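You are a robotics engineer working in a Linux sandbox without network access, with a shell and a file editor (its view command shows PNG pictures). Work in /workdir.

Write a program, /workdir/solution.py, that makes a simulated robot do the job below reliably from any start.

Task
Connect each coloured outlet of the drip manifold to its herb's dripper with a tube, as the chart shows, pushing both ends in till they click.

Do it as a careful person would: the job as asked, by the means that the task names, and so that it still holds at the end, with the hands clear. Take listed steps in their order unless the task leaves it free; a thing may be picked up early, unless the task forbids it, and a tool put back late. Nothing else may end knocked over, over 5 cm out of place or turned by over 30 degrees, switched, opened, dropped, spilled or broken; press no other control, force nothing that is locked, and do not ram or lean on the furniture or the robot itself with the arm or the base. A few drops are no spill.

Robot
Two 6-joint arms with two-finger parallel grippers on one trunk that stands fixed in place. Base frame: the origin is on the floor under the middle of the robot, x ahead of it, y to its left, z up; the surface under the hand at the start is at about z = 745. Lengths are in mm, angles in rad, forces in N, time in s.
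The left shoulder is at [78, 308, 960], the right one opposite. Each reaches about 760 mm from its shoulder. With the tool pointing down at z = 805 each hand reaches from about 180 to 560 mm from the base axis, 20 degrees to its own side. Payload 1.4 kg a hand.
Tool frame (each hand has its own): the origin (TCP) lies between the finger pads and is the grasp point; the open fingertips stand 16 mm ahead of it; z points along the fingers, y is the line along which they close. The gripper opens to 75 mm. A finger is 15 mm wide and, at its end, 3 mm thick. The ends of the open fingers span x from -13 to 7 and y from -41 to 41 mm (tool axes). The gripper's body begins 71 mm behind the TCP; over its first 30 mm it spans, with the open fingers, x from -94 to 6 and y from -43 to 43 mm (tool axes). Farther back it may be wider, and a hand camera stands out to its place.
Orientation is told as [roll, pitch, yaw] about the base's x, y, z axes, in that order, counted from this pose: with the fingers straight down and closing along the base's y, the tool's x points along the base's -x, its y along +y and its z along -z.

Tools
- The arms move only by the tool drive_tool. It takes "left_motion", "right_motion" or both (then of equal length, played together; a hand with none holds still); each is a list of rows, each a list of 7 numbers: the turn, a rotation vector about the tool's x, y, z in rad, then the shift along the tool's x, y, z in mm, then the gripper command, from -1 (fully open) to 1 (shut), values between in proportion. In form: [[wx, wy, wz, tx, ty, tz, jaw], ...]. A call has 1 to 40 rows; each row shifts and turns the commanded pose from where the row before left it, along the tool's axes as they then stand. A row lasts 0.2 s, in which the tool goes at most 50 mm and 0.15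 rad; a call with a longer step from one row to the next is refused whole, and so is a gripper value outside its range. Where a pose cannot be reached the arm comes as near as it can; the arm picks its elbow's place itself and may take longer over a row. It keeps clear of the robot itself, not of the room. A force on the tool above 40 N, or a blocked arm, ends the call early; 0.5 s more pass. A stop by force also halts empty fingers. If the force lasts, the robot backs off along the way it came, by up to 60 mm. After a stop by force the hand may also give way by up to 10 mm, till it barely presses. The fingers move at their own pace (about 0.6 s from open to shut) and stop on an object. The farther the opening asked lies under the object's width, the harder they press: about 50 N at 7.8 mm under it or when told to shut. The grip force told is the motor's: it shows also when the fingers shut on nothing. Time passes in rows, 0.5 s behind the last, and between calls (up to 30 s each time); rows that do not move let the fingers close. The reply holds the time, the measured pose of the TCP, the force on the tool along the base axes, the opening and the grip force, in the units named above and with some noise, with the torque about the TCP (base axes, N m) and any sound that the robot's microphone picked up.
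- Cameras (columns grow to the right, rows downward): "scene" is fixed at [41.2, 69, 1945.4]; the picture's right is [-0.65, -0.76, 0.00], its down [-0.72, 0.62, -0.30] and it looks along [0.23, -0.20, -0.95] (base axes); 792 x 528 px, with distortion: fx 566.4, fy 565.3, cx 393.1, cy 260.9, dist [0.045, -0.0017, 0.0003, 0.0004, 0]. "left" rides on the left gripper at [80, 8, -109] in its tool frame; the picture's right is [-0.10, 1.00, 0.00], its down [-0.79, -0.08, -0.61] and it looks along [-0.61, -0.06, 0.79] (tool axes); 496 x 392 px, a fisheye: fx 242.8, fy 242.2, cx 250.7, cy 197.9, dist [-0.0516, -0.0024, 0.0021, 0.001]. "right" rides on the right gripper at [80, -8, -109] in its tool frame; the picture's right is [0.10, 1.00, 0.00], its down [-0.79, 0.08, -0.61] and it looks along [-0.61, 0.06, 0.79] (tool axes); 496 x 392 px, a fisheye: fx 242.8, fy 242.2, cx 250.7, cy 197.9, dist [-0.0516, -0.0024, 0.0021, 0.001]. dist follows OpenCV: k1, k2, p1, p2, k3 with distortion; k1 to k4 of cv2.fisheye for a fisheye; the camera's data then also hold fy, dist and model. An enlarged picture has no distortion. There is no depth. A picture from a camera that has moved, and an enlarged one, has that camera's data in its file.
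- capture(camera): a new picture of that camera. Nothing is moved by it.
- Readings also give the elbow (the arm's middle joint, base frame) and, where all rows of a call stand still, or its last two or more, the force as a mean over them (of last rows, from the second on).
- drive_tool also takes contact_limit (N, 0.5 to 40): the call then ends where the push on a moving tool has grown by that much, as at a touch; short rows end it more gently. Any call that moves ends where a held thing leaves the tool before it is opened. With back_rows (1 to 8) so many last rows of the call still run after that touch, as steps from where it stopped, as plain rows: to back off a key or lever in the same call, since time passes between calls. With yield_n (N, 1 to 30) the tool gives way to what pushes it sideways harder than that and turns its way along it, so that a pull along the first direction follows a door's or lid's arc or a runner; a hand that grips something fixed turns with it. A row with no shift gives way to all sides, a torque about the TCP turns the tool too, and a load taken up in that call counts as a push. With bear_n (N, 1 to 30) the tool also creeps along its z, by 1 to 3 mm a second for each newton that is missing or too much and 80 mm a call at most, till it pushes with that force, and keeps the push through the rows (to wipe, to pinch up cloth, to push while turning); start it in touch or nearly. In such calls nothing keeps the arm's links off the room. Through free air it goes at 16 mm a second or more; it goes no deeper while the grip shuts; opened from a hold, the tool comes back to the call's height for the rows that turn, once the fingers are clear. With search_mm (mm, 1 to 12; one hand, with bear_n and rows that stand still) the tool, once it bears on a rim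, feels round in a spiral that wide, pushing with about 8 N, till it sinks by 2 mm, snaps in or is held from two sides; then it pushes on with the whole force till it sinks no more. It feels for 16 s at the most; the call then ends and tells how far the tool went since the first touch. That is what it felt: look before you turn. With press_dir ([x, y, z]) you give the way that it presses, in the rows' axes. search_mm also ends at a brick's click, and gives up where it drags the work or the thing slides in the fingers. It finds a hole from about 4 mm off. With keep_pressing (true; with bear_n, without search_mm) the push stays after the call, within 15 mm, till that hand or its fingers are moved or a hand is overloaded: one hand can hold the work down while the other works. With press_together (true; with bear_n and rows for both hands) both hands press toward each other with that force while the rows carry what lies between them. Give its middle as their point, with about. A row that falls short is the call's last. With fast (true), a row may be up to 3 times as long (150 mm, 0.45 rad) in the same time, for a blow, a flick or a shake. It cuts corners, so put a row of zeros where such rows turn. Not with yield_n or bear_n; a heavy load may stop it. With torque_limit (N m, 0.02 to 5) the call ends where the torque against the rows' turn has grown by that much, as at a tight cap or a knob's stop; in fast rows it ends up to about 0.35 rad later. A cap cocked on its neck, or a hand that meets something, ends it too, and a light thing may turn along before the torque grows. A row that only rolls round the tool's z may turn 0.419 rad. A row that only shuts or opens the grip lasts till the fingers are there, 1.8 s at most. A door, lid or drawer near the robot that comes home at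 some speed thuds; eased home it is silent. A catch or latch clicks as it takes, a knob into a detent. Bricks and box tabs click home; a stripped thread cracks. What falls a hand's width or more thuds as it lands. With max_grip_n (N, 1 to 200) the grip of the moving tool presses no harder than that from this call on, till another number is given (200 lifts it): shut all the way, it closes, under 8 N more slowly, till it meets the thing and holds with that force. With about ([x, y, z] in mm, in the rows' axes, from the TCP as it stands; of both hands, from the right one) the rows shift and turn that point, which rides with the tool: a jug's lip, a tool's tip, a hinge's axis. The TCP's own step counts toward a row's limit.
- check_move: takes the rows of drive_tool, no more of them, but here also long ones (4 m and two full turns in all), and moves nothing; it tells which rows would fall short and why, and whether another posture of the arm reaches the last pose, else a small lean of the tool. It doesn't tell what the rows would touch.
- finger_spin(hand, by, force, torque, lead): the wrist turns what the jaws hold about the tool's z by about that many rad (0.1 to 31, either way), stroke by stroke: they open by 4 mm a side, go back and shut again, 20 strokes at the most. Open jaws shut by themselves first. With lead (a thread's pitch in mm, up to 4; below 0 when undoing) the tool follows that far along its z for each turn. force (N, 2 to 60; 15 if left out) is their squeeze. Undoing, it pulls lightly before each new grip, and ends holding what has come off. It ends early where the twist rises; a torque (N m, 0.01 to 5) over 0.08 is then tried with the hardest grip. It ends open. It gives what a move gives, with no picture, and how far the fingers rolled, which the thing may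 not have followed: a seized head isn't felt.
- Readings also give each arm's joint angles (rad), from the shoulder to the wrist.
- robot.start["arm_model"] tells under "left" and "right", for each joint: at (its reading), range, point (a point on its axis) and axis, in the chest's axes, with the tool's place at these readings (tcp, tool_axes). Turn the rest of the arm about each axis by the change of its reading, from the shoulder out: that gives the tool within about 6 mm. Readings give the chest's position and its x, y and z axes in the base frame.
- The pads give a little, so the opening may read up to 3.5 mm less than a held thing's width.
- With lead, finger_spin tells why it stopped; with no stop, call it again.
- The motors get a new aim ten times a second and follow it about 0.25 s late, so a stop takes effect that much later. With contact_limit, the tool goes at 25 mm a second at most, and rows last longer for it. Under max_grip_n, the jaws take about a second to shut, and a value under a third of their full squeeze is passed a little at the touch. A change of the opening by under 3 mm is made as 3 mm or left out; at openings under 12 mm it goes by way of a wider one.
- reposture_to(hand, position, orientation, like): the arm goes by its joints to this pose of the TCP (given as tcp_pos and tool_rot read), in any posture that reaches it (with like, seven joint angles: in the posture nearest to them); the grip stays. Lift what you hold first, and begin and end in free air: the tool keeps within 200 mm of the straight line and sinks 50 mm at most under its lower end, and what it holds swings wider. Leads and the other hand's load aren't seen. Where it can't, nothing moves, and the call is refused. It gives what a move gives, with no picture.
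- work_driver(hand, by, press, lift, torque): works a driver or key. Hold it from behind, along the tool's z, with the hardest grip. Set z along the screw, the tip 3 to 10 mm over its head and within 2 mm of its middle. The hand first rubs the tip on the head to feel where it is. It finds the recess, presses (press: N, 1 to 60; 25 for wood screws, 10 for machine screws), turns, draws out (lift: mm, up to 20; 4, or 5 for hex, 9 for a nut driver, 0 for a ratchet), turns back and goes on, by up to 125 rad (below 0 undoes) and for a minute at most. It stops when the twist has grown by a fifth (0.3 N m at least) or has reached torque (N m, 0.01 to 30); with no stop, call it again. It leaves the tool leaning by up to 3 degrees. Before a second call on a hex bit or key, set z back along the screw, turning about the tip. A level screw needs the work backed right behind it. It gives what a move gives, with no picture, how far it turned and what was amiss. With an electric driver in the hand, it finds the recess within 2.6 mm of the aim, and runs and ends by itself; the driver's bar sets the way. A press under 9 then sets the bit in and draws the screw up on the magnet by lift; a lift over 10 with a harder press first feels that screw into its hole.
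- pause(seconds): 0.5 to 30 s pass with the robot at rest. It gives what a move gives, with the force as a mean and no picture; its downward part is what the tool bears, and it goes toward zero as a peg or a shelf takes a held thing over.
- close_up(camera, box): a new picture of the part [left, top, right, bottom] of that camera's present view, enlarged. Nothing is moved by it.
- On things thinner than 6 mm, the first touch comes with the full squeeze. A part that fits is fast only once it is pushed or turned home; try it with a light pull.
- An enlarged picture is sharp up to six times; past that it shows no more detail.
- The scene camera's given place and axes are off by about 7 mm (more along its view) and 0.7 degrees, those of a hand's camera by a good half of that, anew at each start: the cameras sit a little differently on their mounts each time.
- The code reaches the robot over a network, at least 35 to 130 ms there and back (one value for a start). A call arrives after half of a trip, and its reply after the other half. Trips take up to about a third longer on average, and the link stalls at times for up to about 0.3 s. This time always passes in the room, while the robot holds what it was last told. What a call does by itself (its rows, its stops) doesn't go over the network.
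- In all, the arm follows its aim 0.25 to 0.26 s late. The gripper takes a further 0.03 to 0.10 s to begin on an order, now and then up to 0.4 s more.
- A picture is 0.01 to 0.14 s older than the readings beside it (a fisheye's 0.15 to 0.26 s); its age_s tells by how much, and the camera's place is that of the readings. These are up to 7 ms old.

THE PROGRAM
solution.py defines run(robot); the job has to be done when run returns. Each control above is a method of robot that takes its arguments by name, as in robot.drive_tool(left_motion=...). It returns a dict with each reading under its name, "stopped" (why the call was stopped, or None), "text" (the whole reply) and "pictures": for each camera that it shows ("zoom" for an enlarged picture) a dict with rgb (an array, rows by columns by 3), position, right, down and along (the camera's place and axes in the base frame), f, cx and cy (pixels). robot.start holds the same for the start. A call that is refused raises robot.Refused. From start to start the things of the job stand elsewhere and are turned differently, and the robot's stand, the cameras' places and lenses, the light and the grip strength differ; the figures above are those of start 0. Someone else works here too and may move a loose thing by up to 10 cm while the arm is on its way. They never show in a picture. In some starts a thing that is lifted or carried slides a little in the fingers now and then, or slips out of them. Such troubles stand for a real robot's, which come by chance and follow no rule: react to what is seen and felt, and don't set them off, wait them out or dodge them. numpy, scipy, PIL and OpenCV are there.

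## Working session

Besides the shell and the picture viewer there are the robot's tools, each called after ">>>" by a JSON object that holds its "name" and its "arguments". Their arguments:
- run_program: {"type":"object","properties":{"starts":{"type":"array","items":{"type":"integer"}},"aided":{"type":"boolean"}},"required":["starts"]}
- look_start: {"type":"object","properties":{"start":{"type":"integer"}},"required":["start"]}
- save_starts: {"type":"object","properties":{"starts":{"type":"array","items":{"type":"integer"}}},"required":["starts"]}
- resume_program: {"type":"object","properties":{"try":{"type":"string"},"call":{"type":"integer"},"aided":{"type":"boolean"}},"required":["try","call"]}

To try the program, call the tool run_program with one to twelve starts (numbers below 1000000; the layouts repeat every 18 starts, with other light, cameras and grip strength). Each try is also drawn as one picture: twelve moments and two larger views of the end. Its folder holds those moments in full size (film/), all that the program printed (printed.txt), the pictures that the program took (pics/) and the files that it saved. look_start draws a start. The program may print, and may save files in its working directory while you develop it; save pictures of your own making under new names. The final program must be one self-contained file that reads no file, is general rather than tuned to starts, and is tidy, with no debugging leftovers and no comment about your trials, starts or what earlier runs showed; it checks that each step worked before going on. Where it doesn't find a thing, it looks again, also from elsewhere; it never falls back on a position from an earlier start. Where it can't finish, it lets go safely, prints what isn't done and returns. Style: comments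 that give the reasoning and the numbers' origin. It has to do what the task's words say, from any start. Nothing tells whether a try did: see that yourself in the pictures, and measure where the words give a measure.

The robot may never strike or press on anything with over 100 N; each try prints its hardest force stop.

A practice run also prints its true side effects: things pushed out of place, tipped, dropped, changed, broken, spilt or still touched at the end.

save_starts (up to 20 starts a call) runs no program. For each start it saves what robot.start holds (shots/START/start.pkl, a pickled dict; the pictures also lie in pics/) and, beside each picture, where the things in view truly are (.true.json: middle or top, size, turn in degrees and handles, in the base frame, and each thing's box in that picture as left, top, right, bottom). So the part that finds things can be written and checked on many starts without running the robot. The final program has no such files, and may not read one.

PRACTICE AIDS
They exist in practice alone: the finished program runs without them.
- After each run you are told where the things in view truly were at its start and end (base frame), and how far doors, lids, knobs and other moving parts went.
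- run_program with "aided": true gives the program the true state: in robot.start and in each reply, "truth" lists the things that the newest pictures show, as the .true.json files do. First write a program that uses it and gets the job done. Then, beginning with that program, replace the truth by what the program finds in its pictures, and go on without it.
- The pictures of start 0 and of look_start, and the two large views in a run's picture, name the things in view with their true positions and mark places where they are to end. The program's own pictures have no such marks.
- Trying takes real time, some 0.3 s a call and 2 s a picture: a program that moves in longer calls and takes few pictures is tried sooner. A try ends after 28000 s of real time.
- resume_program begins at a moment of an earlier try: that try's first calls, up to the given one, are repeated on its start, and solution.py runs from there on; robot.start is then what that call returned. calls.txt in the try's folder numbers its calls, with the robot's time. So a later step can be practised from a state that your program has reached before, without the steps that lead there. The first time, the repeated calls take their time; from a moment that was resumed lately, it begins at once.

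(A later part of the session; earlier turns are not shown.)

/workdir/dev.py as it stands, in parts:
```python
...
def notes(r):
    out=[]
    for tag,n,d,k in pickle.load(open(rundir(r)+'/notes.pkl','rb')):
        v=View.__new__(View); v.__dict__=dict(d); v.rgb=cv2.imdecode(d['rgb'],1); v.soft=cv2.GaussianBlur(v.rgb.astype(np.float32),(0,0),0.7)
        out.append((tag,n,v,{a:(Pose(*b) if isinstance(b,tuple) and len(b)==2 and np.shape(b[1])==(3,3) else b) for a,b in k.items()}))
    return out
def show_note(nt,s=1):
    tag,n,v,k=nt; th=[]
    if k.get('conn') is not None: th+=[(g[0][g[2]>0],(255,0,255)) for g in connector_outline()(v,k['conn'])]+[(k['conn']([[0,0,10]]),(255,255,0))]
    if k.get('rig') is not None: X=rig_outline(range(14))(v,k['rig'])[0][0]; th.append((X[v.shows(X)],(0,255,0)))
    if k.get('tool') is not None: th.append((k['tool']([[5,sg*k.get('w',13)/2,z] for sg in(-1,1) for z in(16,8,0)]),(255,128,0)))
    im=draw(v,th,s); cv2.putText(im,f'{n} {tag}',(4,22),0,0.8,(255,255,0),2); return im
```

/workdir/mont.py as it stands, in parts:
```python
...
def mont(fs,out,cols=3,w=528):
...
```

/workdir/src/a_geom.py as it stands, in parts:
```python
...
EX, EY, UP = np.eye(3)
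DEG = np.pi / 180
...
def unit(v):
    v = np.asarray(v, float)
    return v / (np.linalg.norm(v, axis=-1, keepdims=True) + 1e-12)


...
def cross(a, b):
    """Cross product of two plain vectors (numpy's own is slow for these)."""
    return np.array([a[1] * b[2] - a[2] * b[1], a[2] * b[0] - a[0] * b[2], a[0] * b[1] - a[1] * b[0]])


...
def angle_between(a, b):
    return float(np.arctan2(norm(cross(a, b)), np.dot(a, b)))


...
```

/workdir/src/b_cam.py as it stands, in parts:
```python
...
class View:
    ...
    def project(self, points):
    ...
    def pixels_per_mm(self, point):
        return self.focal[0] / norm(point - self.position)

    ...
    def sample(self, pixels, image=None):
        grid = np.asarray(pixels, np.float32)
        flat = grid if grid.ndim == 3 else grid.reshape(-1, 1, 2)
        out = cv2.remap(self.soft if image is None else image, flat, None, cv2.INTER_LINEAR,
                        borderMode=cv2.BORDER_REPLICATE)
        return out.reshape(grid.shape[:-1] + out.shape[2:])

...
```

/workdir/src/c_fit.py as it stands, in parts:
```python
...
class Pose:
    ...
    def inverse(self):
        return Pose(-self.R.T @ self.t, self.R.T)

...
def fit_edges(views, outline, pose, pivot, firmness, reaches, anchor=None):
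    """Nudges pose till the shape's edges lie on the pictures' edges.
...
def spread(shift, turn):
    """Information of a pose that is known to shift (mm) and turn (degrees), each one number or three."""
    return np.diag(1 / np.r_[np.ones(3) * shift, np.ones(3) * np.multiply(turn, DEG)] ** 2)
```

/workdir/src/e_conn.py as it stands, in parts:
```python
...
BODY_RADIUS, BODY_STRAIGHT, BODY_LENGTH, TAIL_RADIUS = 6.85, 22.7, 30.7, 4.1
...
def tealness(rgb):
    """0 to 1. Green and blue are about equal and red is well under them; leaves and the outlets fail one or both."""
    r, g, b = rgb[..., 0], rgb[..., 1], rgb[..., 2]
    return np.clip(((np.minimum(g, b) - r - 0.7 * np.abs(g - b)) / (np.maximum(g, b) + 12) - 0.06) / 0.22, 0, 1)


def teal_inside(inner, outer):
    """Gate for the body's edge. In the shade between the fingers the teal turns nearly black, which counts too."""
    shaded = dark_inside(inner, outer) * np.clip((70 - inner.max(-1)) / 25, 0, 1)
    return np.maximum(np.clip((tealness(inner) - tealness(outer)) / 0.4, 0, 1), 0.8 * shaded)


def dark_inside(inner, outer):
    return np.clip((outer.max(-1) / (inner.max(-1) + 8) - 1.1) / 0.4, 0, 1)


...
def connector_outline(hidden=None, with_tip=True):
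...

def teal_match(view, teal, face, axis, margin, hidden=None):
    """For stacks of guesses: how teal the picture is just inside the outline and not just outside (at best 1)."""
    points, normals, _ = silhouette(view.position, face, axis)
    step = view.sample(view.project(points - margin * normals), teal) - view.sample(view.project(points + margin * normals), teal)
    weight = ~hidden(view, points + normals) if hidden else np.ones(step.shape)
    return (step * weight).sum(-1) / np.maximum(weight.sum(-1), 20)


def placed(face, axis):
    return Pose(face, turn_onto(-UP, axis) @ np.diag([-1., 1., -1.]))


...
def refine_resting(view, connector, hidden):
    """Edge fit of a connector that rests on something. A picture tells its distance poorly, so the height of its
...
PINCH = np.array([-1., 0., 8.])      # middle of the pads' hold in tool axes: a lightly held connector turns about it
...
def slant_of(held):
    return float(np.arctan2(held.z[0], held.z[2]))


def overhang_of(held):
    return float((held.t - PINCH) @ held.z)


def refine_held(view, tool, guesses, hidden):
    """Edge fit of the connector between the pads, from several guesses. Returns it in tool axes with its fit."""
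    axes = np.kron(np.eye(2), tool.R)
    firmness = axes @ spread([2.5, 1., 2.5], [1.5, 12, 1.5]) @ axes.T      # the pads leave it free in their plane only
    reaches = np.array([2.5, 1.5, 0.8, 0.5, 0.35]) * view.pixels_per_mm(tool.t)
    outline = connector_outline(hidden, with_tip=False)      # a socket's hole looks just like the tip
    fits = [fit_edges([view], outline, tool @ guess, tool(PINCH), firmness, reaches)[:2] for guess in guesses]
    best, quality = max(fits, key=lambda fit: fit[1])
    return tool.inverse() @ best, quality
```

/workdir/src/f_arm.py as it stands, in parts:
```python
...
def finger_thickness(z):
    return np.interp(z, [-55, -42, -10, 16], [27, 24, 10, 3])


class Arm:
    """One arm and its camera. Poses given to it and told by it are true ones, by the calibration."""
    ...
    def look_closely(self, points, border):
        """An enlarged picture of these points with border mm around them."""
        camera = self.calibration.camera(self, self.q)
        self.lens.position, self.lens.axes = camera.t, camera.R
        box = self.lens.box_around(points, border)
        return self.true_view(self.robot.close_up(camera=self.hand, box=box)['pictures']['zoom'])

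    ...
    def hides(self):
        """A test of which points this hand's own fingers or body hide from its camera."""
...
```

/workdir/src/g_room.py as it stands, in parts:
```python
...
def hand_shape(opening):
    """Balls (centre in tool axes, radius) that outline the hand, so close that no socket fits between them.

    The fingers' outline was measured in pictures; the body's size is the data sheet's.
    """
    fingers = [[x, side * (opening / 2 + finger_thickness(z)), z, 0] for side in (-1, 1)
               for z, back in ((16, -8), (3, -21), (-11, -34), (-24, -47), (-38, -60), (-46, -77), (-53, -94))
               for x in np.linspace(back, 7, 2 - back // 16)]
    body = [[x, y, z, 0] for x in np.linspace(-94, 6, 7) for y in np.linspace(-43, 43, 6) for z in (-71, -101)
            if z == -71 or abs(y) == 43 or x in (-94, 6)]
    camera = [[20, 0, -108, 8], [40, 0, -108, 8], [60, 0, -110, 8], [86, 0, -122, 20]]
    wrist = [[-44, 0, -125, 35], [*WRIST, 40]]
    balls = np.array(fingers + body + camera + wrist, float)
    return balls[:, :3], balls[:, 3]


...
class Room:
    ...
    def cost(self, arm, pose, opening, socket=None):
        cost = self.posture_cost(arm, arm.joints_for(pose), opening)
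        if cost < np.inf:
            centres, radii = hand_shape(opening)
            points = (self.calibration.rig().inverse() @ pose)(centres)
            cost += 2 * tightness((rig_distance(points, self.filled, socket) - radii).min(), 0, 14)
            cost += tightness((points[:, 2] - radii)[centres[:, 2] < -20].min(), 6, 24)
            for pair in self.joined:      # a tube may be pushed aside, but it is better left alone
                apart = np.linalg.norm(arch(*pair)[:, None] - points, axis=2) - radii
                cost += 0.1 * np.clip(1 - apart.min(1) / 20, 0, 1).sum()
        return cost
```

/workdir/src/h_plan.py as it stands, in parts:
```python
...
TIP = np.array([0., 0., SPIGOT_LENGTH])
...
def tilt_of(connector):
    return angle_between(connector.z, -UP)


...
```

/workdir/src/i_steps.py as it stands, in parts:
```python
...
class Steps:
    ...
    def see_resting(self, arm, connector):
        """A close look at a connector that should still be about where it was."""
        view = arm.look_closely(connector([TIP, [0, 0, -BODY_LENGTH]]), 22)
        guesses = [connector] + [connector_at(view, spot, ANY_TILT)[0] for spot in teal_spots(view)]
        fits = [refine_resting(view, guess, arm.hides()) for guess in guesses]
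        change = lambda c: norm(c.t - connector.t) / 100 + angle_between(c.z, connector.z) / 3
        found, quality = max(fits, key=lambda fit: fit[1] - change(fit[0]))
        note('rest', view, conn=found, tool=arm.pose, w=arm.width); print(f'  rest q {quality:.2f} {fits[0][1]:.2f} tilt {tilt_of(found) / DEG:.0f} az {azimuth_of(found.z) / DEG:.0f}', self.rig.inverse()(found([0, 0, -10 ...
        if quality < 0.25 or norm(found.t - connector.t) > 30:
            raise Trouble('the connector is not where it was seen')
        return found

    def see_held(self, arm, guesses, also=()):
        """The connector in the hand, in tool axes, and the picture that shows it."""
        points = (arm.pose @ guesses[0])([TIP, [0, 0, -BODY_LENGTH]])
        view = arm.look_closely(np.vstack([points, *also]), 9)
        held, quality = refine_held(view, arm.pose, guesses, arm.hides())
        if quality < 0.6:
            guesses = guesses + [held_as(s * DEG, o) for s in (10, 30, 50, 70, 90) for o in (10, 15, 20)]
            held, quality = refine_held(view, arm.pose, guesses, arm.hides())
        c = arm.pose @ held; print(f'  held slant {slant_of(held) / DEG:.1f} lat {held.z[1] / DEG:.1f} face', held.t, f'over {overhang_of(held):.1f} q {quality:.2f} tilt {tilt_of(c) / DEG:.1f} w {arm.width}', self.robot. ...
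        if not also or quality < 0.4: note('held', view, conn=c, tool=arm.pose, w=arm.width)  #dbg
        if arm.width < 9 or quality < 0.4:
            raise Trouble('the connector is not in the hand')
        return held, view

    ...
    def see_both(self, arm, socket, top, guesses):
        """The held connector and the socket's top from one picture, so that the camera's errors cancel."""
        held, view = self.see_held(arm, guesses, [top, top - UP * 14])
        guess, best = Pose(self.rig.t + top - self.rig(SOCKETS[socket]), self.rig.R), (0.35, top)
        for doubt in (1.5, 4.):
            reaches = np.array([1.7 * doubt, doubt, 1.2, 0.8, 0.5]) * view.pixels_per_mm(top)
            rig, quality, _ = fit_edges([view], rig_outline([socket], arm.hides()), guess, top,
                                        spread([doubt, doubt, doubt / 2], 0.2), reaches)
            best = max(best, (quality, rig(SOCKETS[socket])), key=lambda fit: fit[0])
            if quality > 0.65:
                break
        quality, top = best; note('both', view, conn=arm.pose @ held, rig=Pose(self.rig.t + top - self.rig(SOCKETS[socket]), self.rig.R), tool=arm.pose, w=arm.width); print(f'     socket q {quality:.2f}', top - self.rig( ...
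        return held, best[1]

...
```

View /workdir/v/a.png

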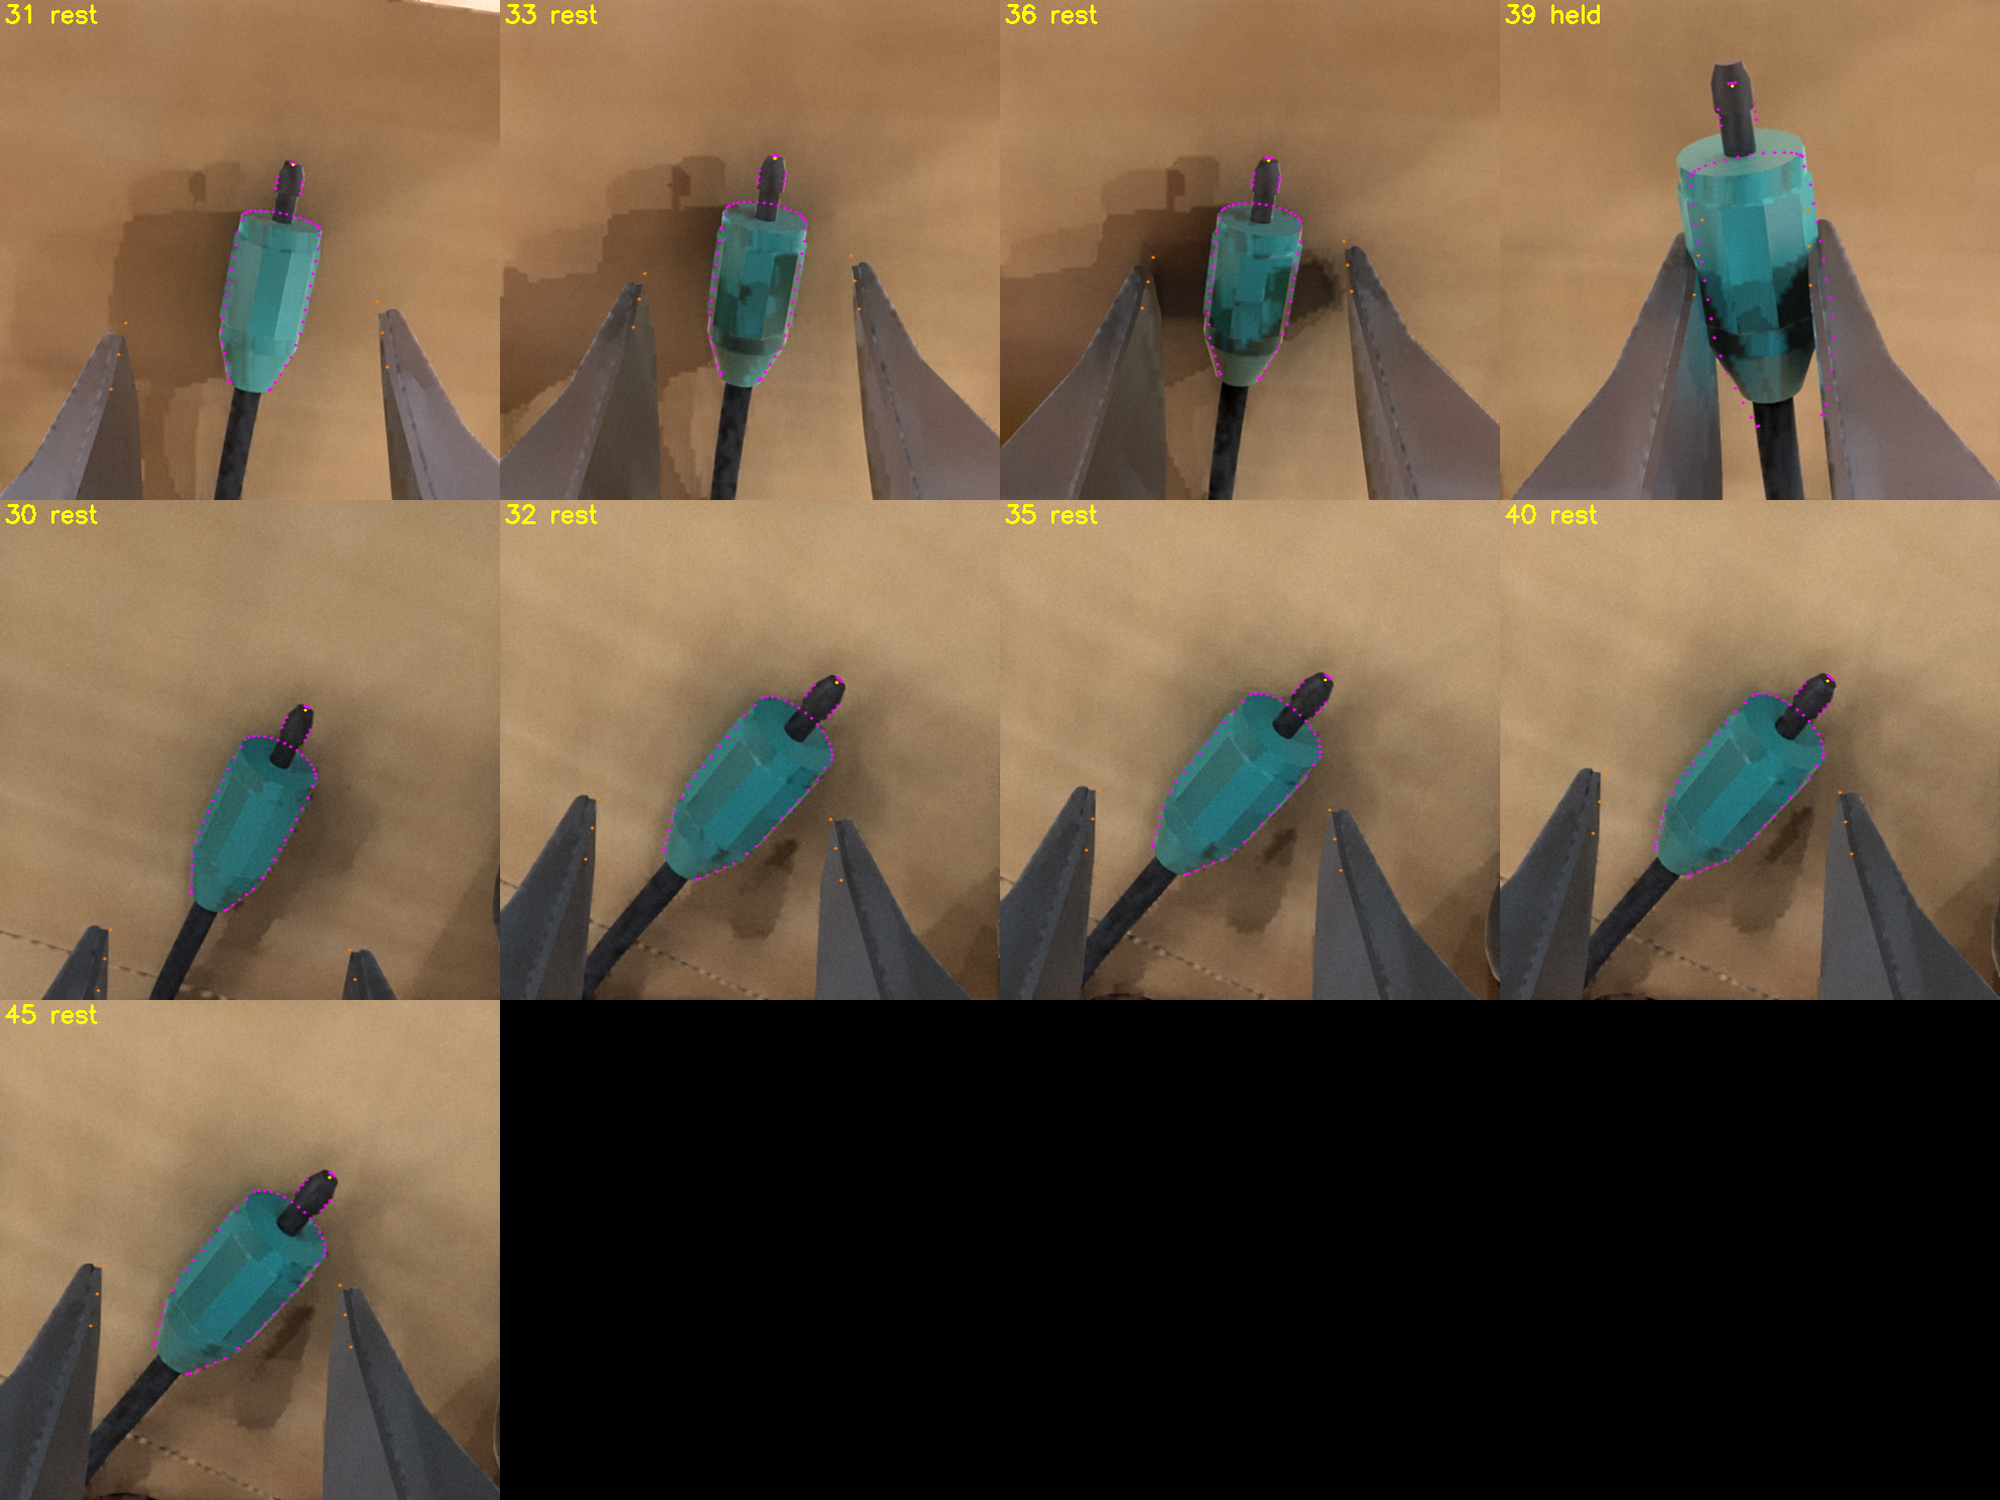

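View /workdir/runs/025_start6/film.png

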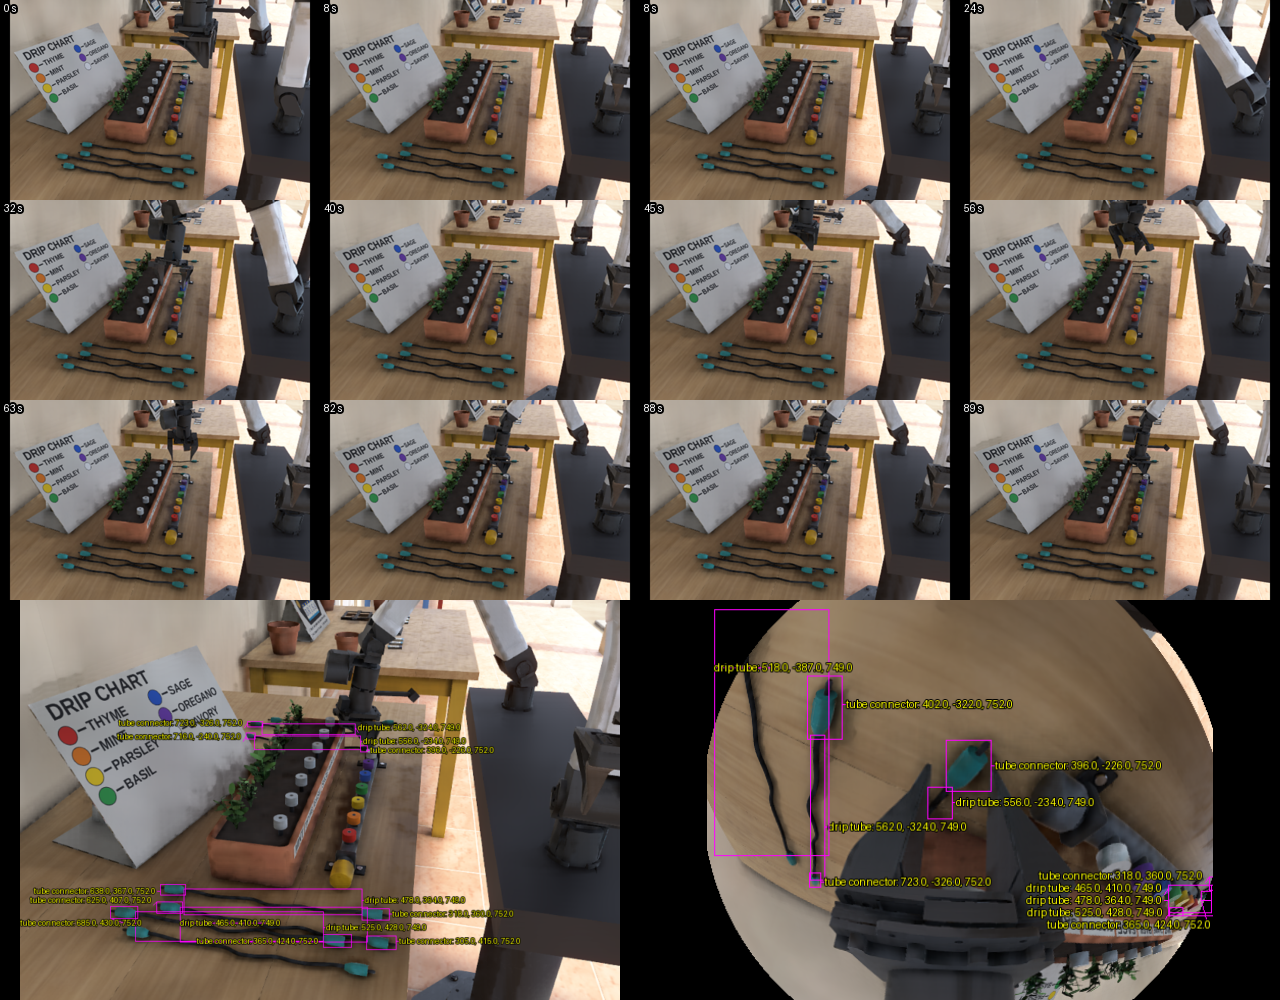

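```bash
cd /workdir; python - <<'E'
p='/workdir/src/e_conn.py'; s=open(p).read()
a=s.index("def teal_inside"); b=s.index("def dark_inside")
s=s[:a]+'''def coolness(rgb):
    """0 to 1, for teal that mirrors warm surroundings too: a hue from 140 to 205 degrees with some saturation."""
    r, g, b = rgb[..., 0], rgb[..., 1], rgb[..., 2]
    lead = np.minimum(1.3 * (b - r) - 0.3 * (g - r), 2. * (g - r) - (b - r))
    return np.clip((np.minimum(2 * lead, np.maximum(g, b) - r) / (np.maximum(g, b) + 12) - 0.03) / 0.14, 0, 1)


def teal_inside(inner, outer):
    """Gate for the body's edge. Its rim may be just greener than the table, and nearly black between the fingers."""
    green = lambda rgb: (rgb[..., 1] - rgb[..., 0]) / (rgb.max(-1) + 12)
    greener = np.clip((green(inner) - green(outer) - 0.05) / 0.15, 0, 1) * (green(inner) > -0.02)
    shaded = dark_inside(inner, outer) * np.clip((70 - inner.max(-1)) / 25, 0, 1)
    return np.max([np.clip(coolness(inner) / 0.6, 0, 1), 0.8 * greener, 0.8 * shaded], 0) * (1 - 0.9 * coolness(outer))


'''+s[b:]
a=s.index("def refine_held")
s=s[:a]+'''def search_held(view, tool, hidden):
    """Of all the ways that a connector may sit between the pads, the one that covers the teal best."""
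    slant, overhang, aside = (x.ravel() for x in np.meshgrid(np.arange(0, 130, 6) * DEG, np.arange(6, 25, 2.), [-3, 0, 3]))
    axes = np.c_[np.sin(slant), 0 * slant, np.cos(slant)]
    faces = PINCH + overhang[:, None] * axes + aside[:, None] * np.cross(EY, axes)
    teal = cv2.GaussianBlur(coolness(view.soft), (0, 0), 0.8 * view.pixels_per_mm(tool.t))
    best = teal_match(view, teal, tool(faces), axes @ tool.R.T, 1.5, hidden).argmax()
    return placed(faces[best], axes[best])


def refine_held(view, tool, guesses, hidden, with_tip):
    """Edge fit of the connector between the pads, from several guesses. Returns it in tool axes with its fit."""
    axes = np.kron(np.eye(2), tool.R)
    firmness = axes @ spread([2.5, 1., 2.5], [1.5, 12, 1.5]) @ axes.T      # the pads leave it free in their plane only
    reaches = np.array([2.5, 1.5, 0.8, 0.5, 0.35]) * view.pixels_per_mm(tool.t)
    outline = connector_outline(hidden, with_tip)
    fits = [fit_edges([view], outline, tool @ guess, tool(PINCH), firmness, reaches)[:2] for guess in guesses]
    best, quality = max(fits, key=lambda fit: fit[1])
    return tool.inverse() @ best, quality
'''
open(p,'w').write(s)

p='/workdir/src/g_room.py'; s=open(p).read()
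s=s.replace('''    fingers = [[x, side * (opening / 2 + finger_thickness(z)), z, 0] for side in (-1, 1)
               for z, back in ((16, -8), (3, -21), (-11, -34), (-24, -47), (-38, -60), (-46, -77), (-53, -94))
               for x in np.linspace(back, 7, 2 - back // 16)]
''','''    back = lambda z: np.interp(z, [-53, -38, 16], [-94, -60, -8])
    outline = [(x, z) for z in np.linspace(16, -53, 6) for x in np.linspace(back(z), 7, 2 - int(back(z) / 16))[1:]] \\
        + [(back(z), z) for z in np.r_[np.linspace(16, -38, 11), np.linspace(-41, -53, 5)]]
    fingers = [[x, side * (opening / 2 + finger_thickness(z)), z, 0] for side in (-1, 1) for x, z in outline]
''')
s=s.replace("socket) - radii).min(), 0, 14)","socket) - radii).min(), 3, 14)")
open(p,'w').write(s)
p='/workdir/src/i_steps.py'; s=open(p).read()
a=s.index("    def see_held"); b=s.index("        c = arm.pose @ held; print(f'  held")
s=s[:a]+'''    def see_held(self, arm, guesses, top=None):
        """The connector in the hand, in tool axes, and the picture that shows it, with a socket's top if given."""
        points = (arm.pose @ guesses[0])([TIP, [0, 0, -BODY_LENGTH]])
        view = arm.look_closely(points if top is None else np.vstack([points, top, top - UP * 14]), 9)
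        # A socket's hole looks just like the tip, so the tip counts only while it is seen well beside that.
        with_tip = top is None or angle_between(points[0] - view.position, top - view.position) > 3.5 * DEG
        held, quality = refine_held(view, arm.pose, guesses, arm.hides(), with_tip)
        if quality < 0.6:
            guesses = guesses + [search_held(view, arm.pose, arm.hides())]
            held, quality = refine_held(view, arm.pose, guesses, arm.hides(), with_tip)
'''+s[b:]
s=s.replace("if not also or quality < 0.4: note","if top is None or quality < 0.3: note").replace("if arm.width < 9 or quality < 0.4:","if arm.width < 9 or quality < 0.3:")
s=s.replace("self.see_held(arm, guesses, [top, top - UP * 14])","self.see_held(arm, guesses, top)")
open(p,'w').write(s)
E
cat > t14.py <<'E'
exec(open('/workdir/dev.py').read())
print(len(hand_shape(30.)[0]))
ims=[]
for r in ('24:2','25:2','24:6','23'):
    for tag,m,v,k in notes(r):
        if tag=='rest':
            c=k['conn']; f,q=refine_resting(v,c,None); print(r,m,f.t-c.t,round(tilt_of(f)/DEG),round(q,2))
        if tag in('held','both'):
            h=k['tool'].inverse()@k['conn']
            class A: pose=k['tool']; width=k['w']
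            t=time.time(); g=search_held(v,k['tool'],Arm.hides(A)); t=time.time()-t
            f,q=refine_held(v,k['tool'],[h],Arm.hides(A),tag=='held');f2,q2=refine_held(v,k['tool'],[g],Arm.hides(A),tag=='held'); print(r,m,tag,round(slant_of(h)/DEG),'|',round(slant_of(f)/DEG),round(q,2),f(TIP)-h(TIP),'|',round(slant_of(g)/DEG),round(slant_of(f2)/DEG),round(q2,2),f2(TIP)-h(TIP),round(t,2))
            ims.append(np.hstack([show_note((tag,m,v,{'conn':k['tool']@f2})),cv2.cvtColor((255*coolness(v.soft)).astype(np.uint8),8)]))
mont(ims,'v/a.png',3,660)
E
python t14.py
```

```text
140
24:2 31 [-1.63  0.83 -0.74] 92 0.7
25:2 31 [-0.02  0.05  0.07] 93 0.64
25:2 33 [ 0.24  0.03 -0.76] 89 0.67
25:2 36 [-0.03 -0.06  0.21] 89 0.6
25:2 39 held 51 | 64 0.3 [ 5.44  0.28 -6.87] | 120 113 0.37 [ 10.03   1.63 -28.66] 0.01
24:6 30 [ 0.27  0.06 -0.71] 91 0.78
24:6 32 [-0.01  0.    0.01] 91 0.75
24:6 35 [ 0.7  -0.02 -1.22] 91 0.79
24:6 40 [-0.03 -0.02  0.03] 91 0.73
24:6 45 [ 0.22 -0.01 -0.5 ] 91 0.76
24:6 48 held 88 | 88 0.05 [ 0.62 -0.11 -1.08] | 60 61 0.07 [10.68 -3.07 16.78] 0.01
23 31 [0.07 0.02 0.33] 91 0.82
23 33 [0.09 0.52 1.37] 95 0.66
23 39 held 74 | 78 0.68 [ 0.56  0.1  -2.29] | 96 78 0.76 [ 0.71  0.11 -2.65] 0.01
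23 45 both 75 | 73 0.64 [ 0.17 -0.02  0.09] | 72 74 0.6 [ 0.7   0.02 -1.12] 0.01
23 55 both 28 | 31 0.78 [ 0.3  -0.01  0.45] | 24 32 0.79 [0.38 0.01 0.61] 0.01
23 57 both 30 | 30 0.67 [ 0.26  0.1  -0.34] | 24 30 0.69 [ 0.29  0.1  -0.19] 0.01
23 60 both 30 | 28 0.68 [-1.2   0.26  1.46] | 24 30 0.65 [-0.92  0.08  1.95] 0.01
23 64 both 31 | 31 0.59 [-0.23  0.06  0.55] | 24 31 0.59 [-0.26  0.06  0.68] 0.01
23 72 [ 0.    0.09 -0.38] 56 0.92
23 74 [-0.94 -4.25 -0.44] 67 0.9
23 80 held 68 | 68 0.89 [-0.02  0.01  0.2 ] | 84 68 0.89 [ 0.03 -0.01  0.04] 0.01
23 84 both 68 | 68 0.62 [ 0.06 -0.01 -0.04] | 72 68 0.63 [ 0.12 -0.05 -0.15] 0.01
23 94 both 37 | 37 0.64 [-0.05  0.   -0.09] | 84 86 0.39 [  9.17  -0.32 -17.16] 0.01
```

View /workdir/v/a.png

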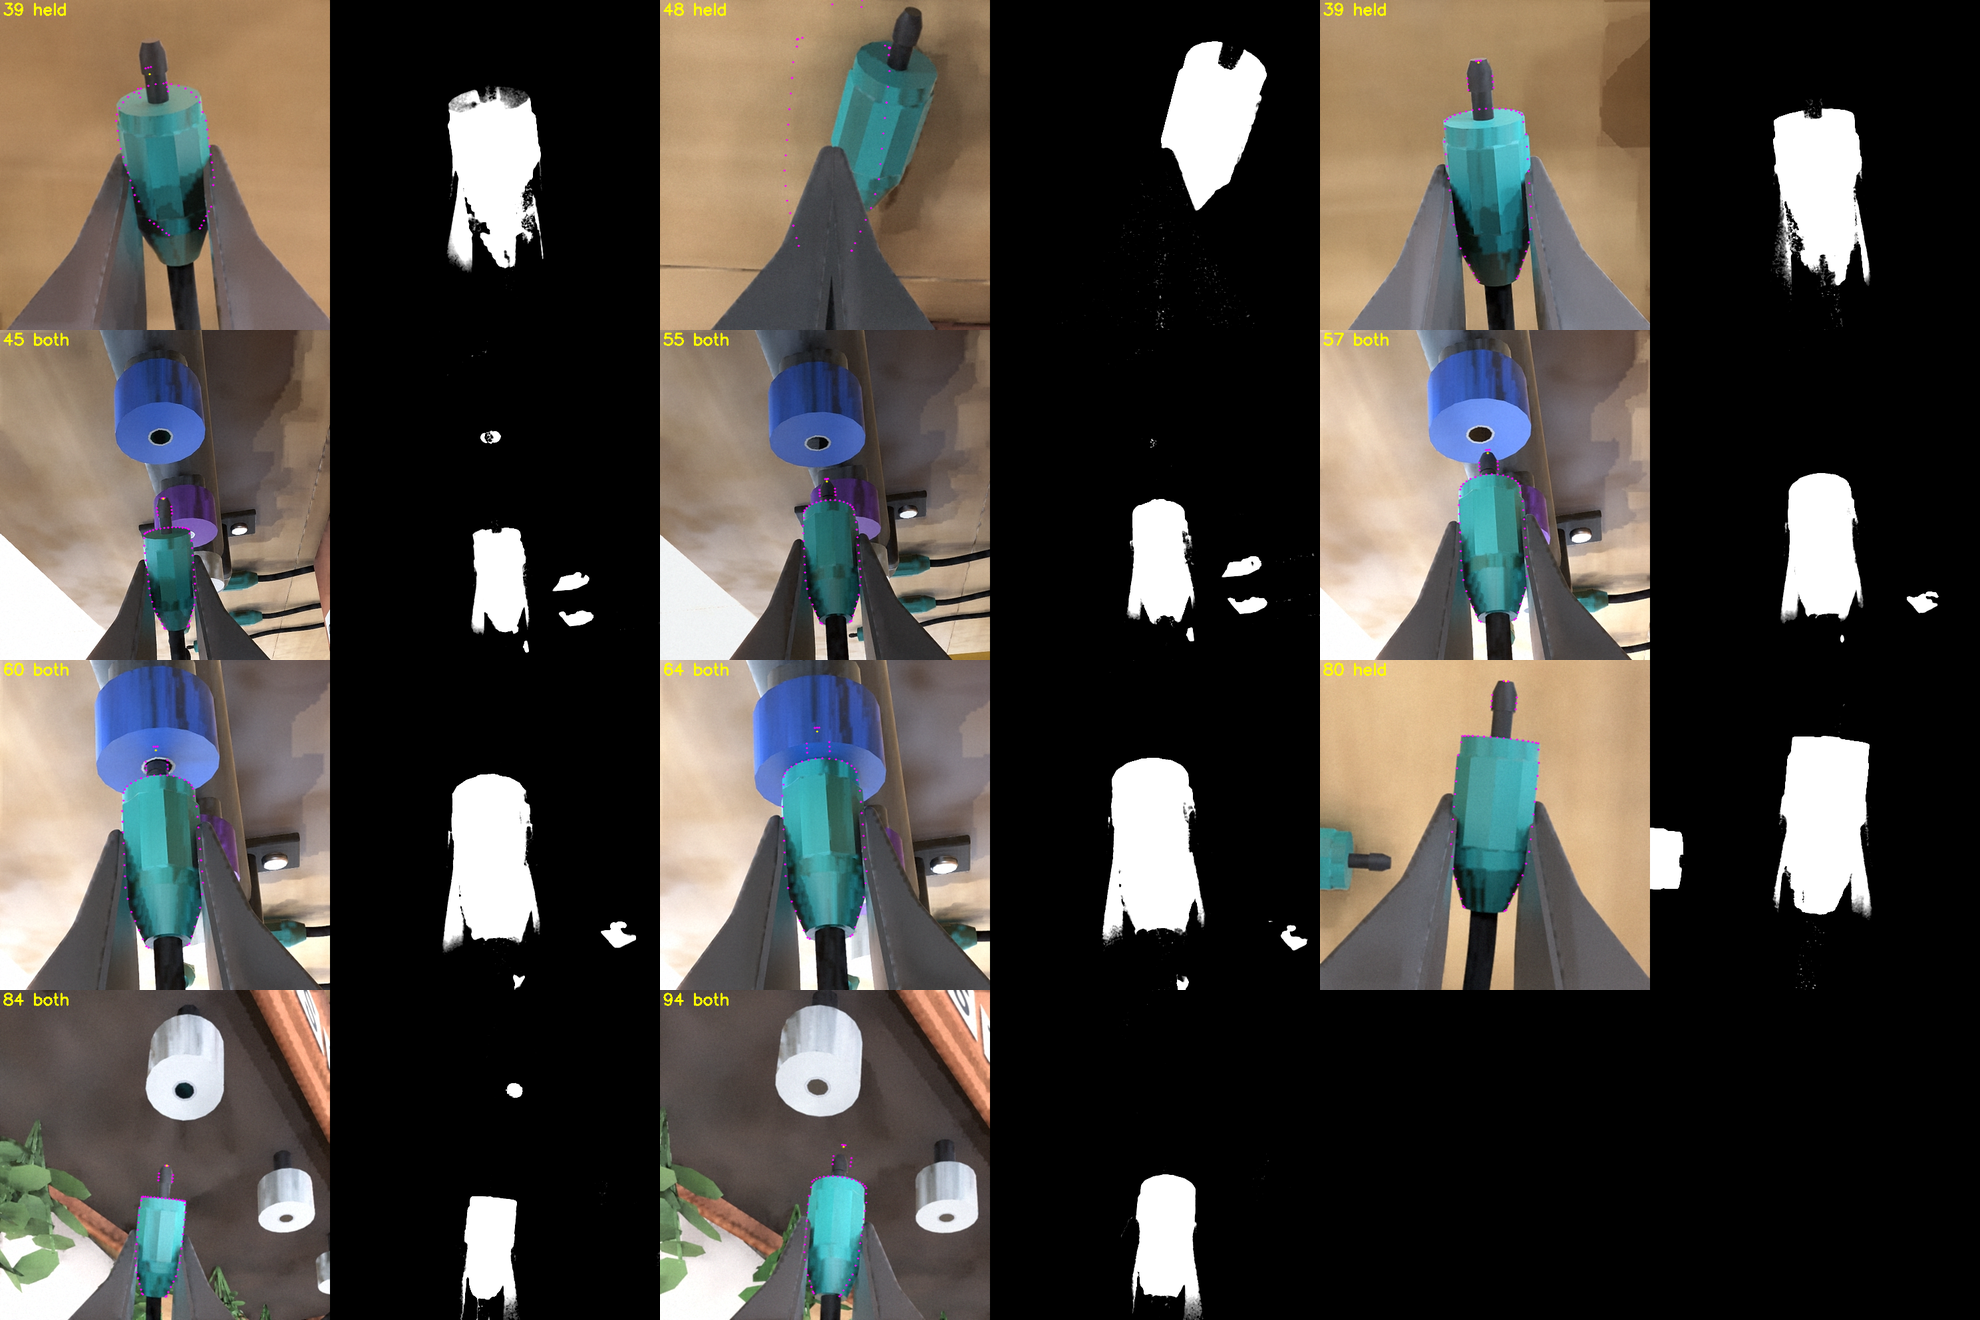

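```bash
cd /workdir; python - <<'E'
p='/workdir/src/e_conn.py'; s=open(p).read()
s=s.replace('''    """Of all the ways that a connector may sit between the pads, the one that covers the teal best."""''','''    """For each range of slants, the way of sitting between the pads in which the connector covers the teal best."""''')
s=s.replace('''    best = teal_match(view, teal, tool(faces), axes @ tool.R.T, 1.5, hidden).argmax()
    return placed(faces[best], axes[best])''','''    merit = teal_match(view, teal, tool(faces), axes @ tool.R.T, 1.5, hidden)
    best = [(merit - (np.abs(slant / DEG - middle) > 10)).argmax() for middle in range(10, 120, 18)]
    return [placed(faces[i], axes[i]) for i in best]''')
s=s.replace("* (1 - 0.9 * coolness(outer))","* (1 - 0.9 * tealness(outer))")
open(p,'w').write(s)
p='/workdir/src/i_steps.py'; s=open(p).read()
s=s.replace("guesses + [search_held(view, arm.pose, arm.hides())]","guesses + search_held(view, arm.pose, arm.hides())")
open(p,'w').write(s)
E
cat > t14.py <<'E'
exec(open('/workdir/dev.py').read())
ims=[]
for r in ('25:2','23'):
    for tag,m,v,k in notes(r):
        if tag=='rest':
            c=k['conn']; f,q=refine_resting(v,c,None); print(r,m,f.t-c.t,round(tilt_of(f)/DEG),round(q,2))
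        if tag in('held','both'):
            h=k['tool'].inverse()@k['conn']
            class A: pose=k['tool']; width=k['w']
            t=time.time(); G=search_held(v,k['tool'],Arm.hides(A))
            F=[refine_held(v,k['tool'],[g],Arm.hides(A),tag=='held') for g in [h]+G];t=time.time()-t
            print(r,m,tag,round(slant_of(h)/DEG),[(round(slant_of(f)/DEG),round(q,2)) for f,q in F],round(t,2))
            f2=max(F,key=lambda f:f[1])[0]; print('     ',f2.t,overhang_of(f2))
            ims.append(show_note((tag,m,v,{**k,'conn':k['tool']@f2})))
mont(ims[:2],'v/a.png',2,600)
E
python t14.py
```

```text
25:2 31 [-0.04  0.05  0.23] 93 0.59
25:2 33 [ 0.23  0.03 -0.72] 89 0.69
25:2 36 [-0.03 -0.06  0.21] 89 0.58
25:2 39 held 51 [(63, 0.36), (174, 0.2), (43, 0.58), (45, 0.44), (92, 0.53), (91, 0.54), (92, 0.51), (116, 0.34)] 0.07
      [14.07 -0.71 14.38] 14.906949350681684
23 31 [0.07 0.02 0.34] 91 0.82
23 33 [0.1  0.52 1.35] 95 0.66
23 39 held 74 [(78, 0.71), (22, 0.28), (53, 0.61), (53, 0.65), (78, 0.77), (78, 0.71), (78, 0.71), (83, 0.63)] 0.06
      [12.92  0.46 13.43] 14.732587500702124
23 45 both 75 [(73, 0.68), (19, 0.32), (53, 0.62), (55, 0.55), (74, 0.58), (74, 0.58), (79, 0.59), (93, 0.41)] 0.06
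      [11.22  0.36 16.17] 14.077292415328456
23 55 both 28 [(31, 0.78), (23, 0.64), (32, 0.79), (32, 0.82), (61, 0.48), (71, 0.52), (83, 0.47), (94, 0.45)] 0.06
      [ 5.04  0.1  24.01] 16.783110641475687
23 57 both 30 [(30, 0.68), (31, 0.72), (30, 0.72), (31, 0.72), (77, 0.21), (71, 0.36), (76, 0.39), (121, 0.42)] 0.06
      [ 5.46  1.17 23.49] 16.59749553775301
23 60 both 30 [(29, 0.66), (27, 0.67), (30, 0.7), (30, 0.7), (67, 0.29), (90, 0.42), (90, 0.42), (88, 0.41)] 0.06
      [ 5.02  0.38 23.36] 16.288956444882977
23 64 both 31 [(30, 0.52), (30, 0.58), (31, 0.59), (31, 0.54), (68, 0.22), (89, 0.25), (89, 0.25), (96, 0.4)] 0.06
      [ 4.73  0.27 23.6 ] 16.313212303672103
23 72 [ 0.01  0.1  -0.4 ] 56 0.93
23 74 [-0.94 -4.25 -0.44] 67 0.9
23 80 held 68 [(68, 0.91), (27, 0.41), (67, 0.89), (67, 0.89), (68, 0.91), (68, 0.91), (68, 0.91), (71, 0.82)] 0.06
      [17.28  0.19 15.74] 19.84650520328608
23 84 both 68 [(68, 0.62), (30, 0.48), (64, 0.58), (67, 0.63), (68, 0.62), (68, 0.62), (84, 0.53), (86, 0.58)] 0.06
      [18.31  0.63 14.04] 20.147962803047143
23 94 both 37 [(37, 0.64), (35, 0.6), (38, 0.64), (38, 0.64), (40, 0.61), (84, 0.27), (79, 0.28), (100, 0.41)] 0.06
      [11.46  0.4  22.06] 18.732567647858854
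```

```bash
cd /workdir; python - <<'E'
p='/workdir/src/e_conn.py'; s=open(p).read()
s=s.replace('''def teal_match(''','''def turned_rightly(view, connector):
    """From -1 to 1. Tipped toward the camera or away, the outline is the same; but only then does the dark spigot
    cover a part of the teal."""
    toward = unit(view.position - connector.t) @ connector.z
    point = connector([0, 0, 0.5 * BODY_RADIUS * abs(toward) / np.sqrt(1.001 - toward ** 2)])
    return float(np.clip(toward / 0.3, -1, 1) * (1 - 2 * tealness(view.sample(view.project(point)))))


def teal_match(''',1)
s=s.replace('''    """Edge fit of the connector between the pads, from several guesses. Returns it in tool axes with its fit."""''','''    """Edge fit of the connector between the pads, from several guesses of which the first is the likeliest.

    Returns it in tool axes, with its fit.
    """''')
s=s.replace('''    best, quality = max(fits, key=lambda fit: fit[1])
    return tool.inverse() @ best, quality''','''    surprise = lambda c: angle_between(c.z, tool.R @ guesses[0].z) / 4
    best, quality = max(fits, key=lambda fit: fit[1] + 0.1 * turned_rightly(view, fit[0]) - surprise(fit[0]))
    return tool.inverse() @ best, quality''')
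open(p,'w').write(s)
p='/workdir/src/i_steps.py'; s=open(p).read()
s=s.replace("found, quality = max(fits, key=lambda fit: fit[1] - change(fit[0]))","found, quality = max(fits, key=lambda fit: fit[1] + 0.1 * turned_rightly(view, fit[0]) - change(fit[0]))")
open(p,'w').write(s)
E
sed -i 's/round(q,2)) for f,q in F/round(q,2),round(turned_rightly(v,k["tool"]@f),1)) for f,q in F/' t14.py; python t14.py | grep -E "held|both"
```

```text
25:2 39 held 51 [(63, 0.36, 0.0), (174, 0.2, -1.0), (43, 0.58, -1.0), (45, 0.44, -1.0), (92, 0.53, 0.9), (91, 0.54, 0.9), (92, 0.51, 0.9), (116, 0.34, 1.0)] 0.07
23 39 held 74 [(78, 0.71, 0.9), (22, 0.28, 1.0), (53, 0.61, -0.5), (53, 0.65, -0.5), (78, 0.77, 1.0), (78, 0.71, 1.0), (78, 0.71, 1.0), (83, 0.63, 1.0)] 0.07
23 45 both 75 [(73, 0.68, 0.7), (19, 0.32, -0.1), (53, 0.62, -0.5), (55, 0.55, -0.4), (74, 0.58, 0.7), (74, 0.58, 0.7), (79, 0.59, 1.0), (93, 0.41, 0.8)] 0.07
23 55 both 28 [(31, 0.78, 1.0), (23, 0.64, 1.0), (32, 0.79, 1.0), (32, 0.82, 1.0), (61, 0.48, 0.0), (71, 0.52, -0.6), (83, 0.47, -1.0), (94, 0.45, -1.0)] 0.07
23 57 both 30 [(30, 0.68, 1.0), (31, 0.72, 1.0), (30, 0.72, 1.0), (31, 0.72, 1.0), (77, 0.21, -0.9), (71, 0.36, -0.6), (76, 0.39, -0.9), (121, 0.42, -1.0)] 0.07
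23 60 both 30 [(29, 0.66, 1.0), (27, 0.67, 1.0), (30, 0.7, 1.0), (30, 0.7, 1.0), (67, 0.29, -0.4), (90, 0.42, -1.0), (90, 0.42, -1.0), (88, 0.41, -1.0)] 0.07
23 64 both 31 [(30, 0.52, 1.0), (30, 0.58, 1.0), (31, 0.59, 1.0), (31, 0.54, 1.0), (68, 0.22, -0.4), (89, 0.25, -1.0), (89, 0.25, -1.0), (96, 0.4, -1.0)] 0.07
23 80 held 68 [(68, 0.91, -0.2), (27, 0.41, 1.0), (67, 0.89, -0.1), (67, 0.89, -0.1), (68, 0.91, -0.2), (68, 0.91, -0.2), (68, 0.91, -0.2), (71, 0.82, -0.3)] 0.07
23 84 both 68 [(68, 0.62, -0.2), (30, 0.48, 1.0), (64, 0.58, 0.0), (67, 0.63, -0.1), (68, 0.62, -0.2), (68, 0.62, -0.2), (84, 0.53, -1.0), (86, 0.58, -1.0)] 0.07
23 94 both 37 [(37, 0.64, 1.0), (35, 0.6, 1.0), (38, 0.64, 1.0), (38, 0.64, 1.0), (40, 0.61, 1.0), (84, 0.27, -1.0), (79, 0.28, -0.9), (100, 0.41, -1.0)] 0.06
```

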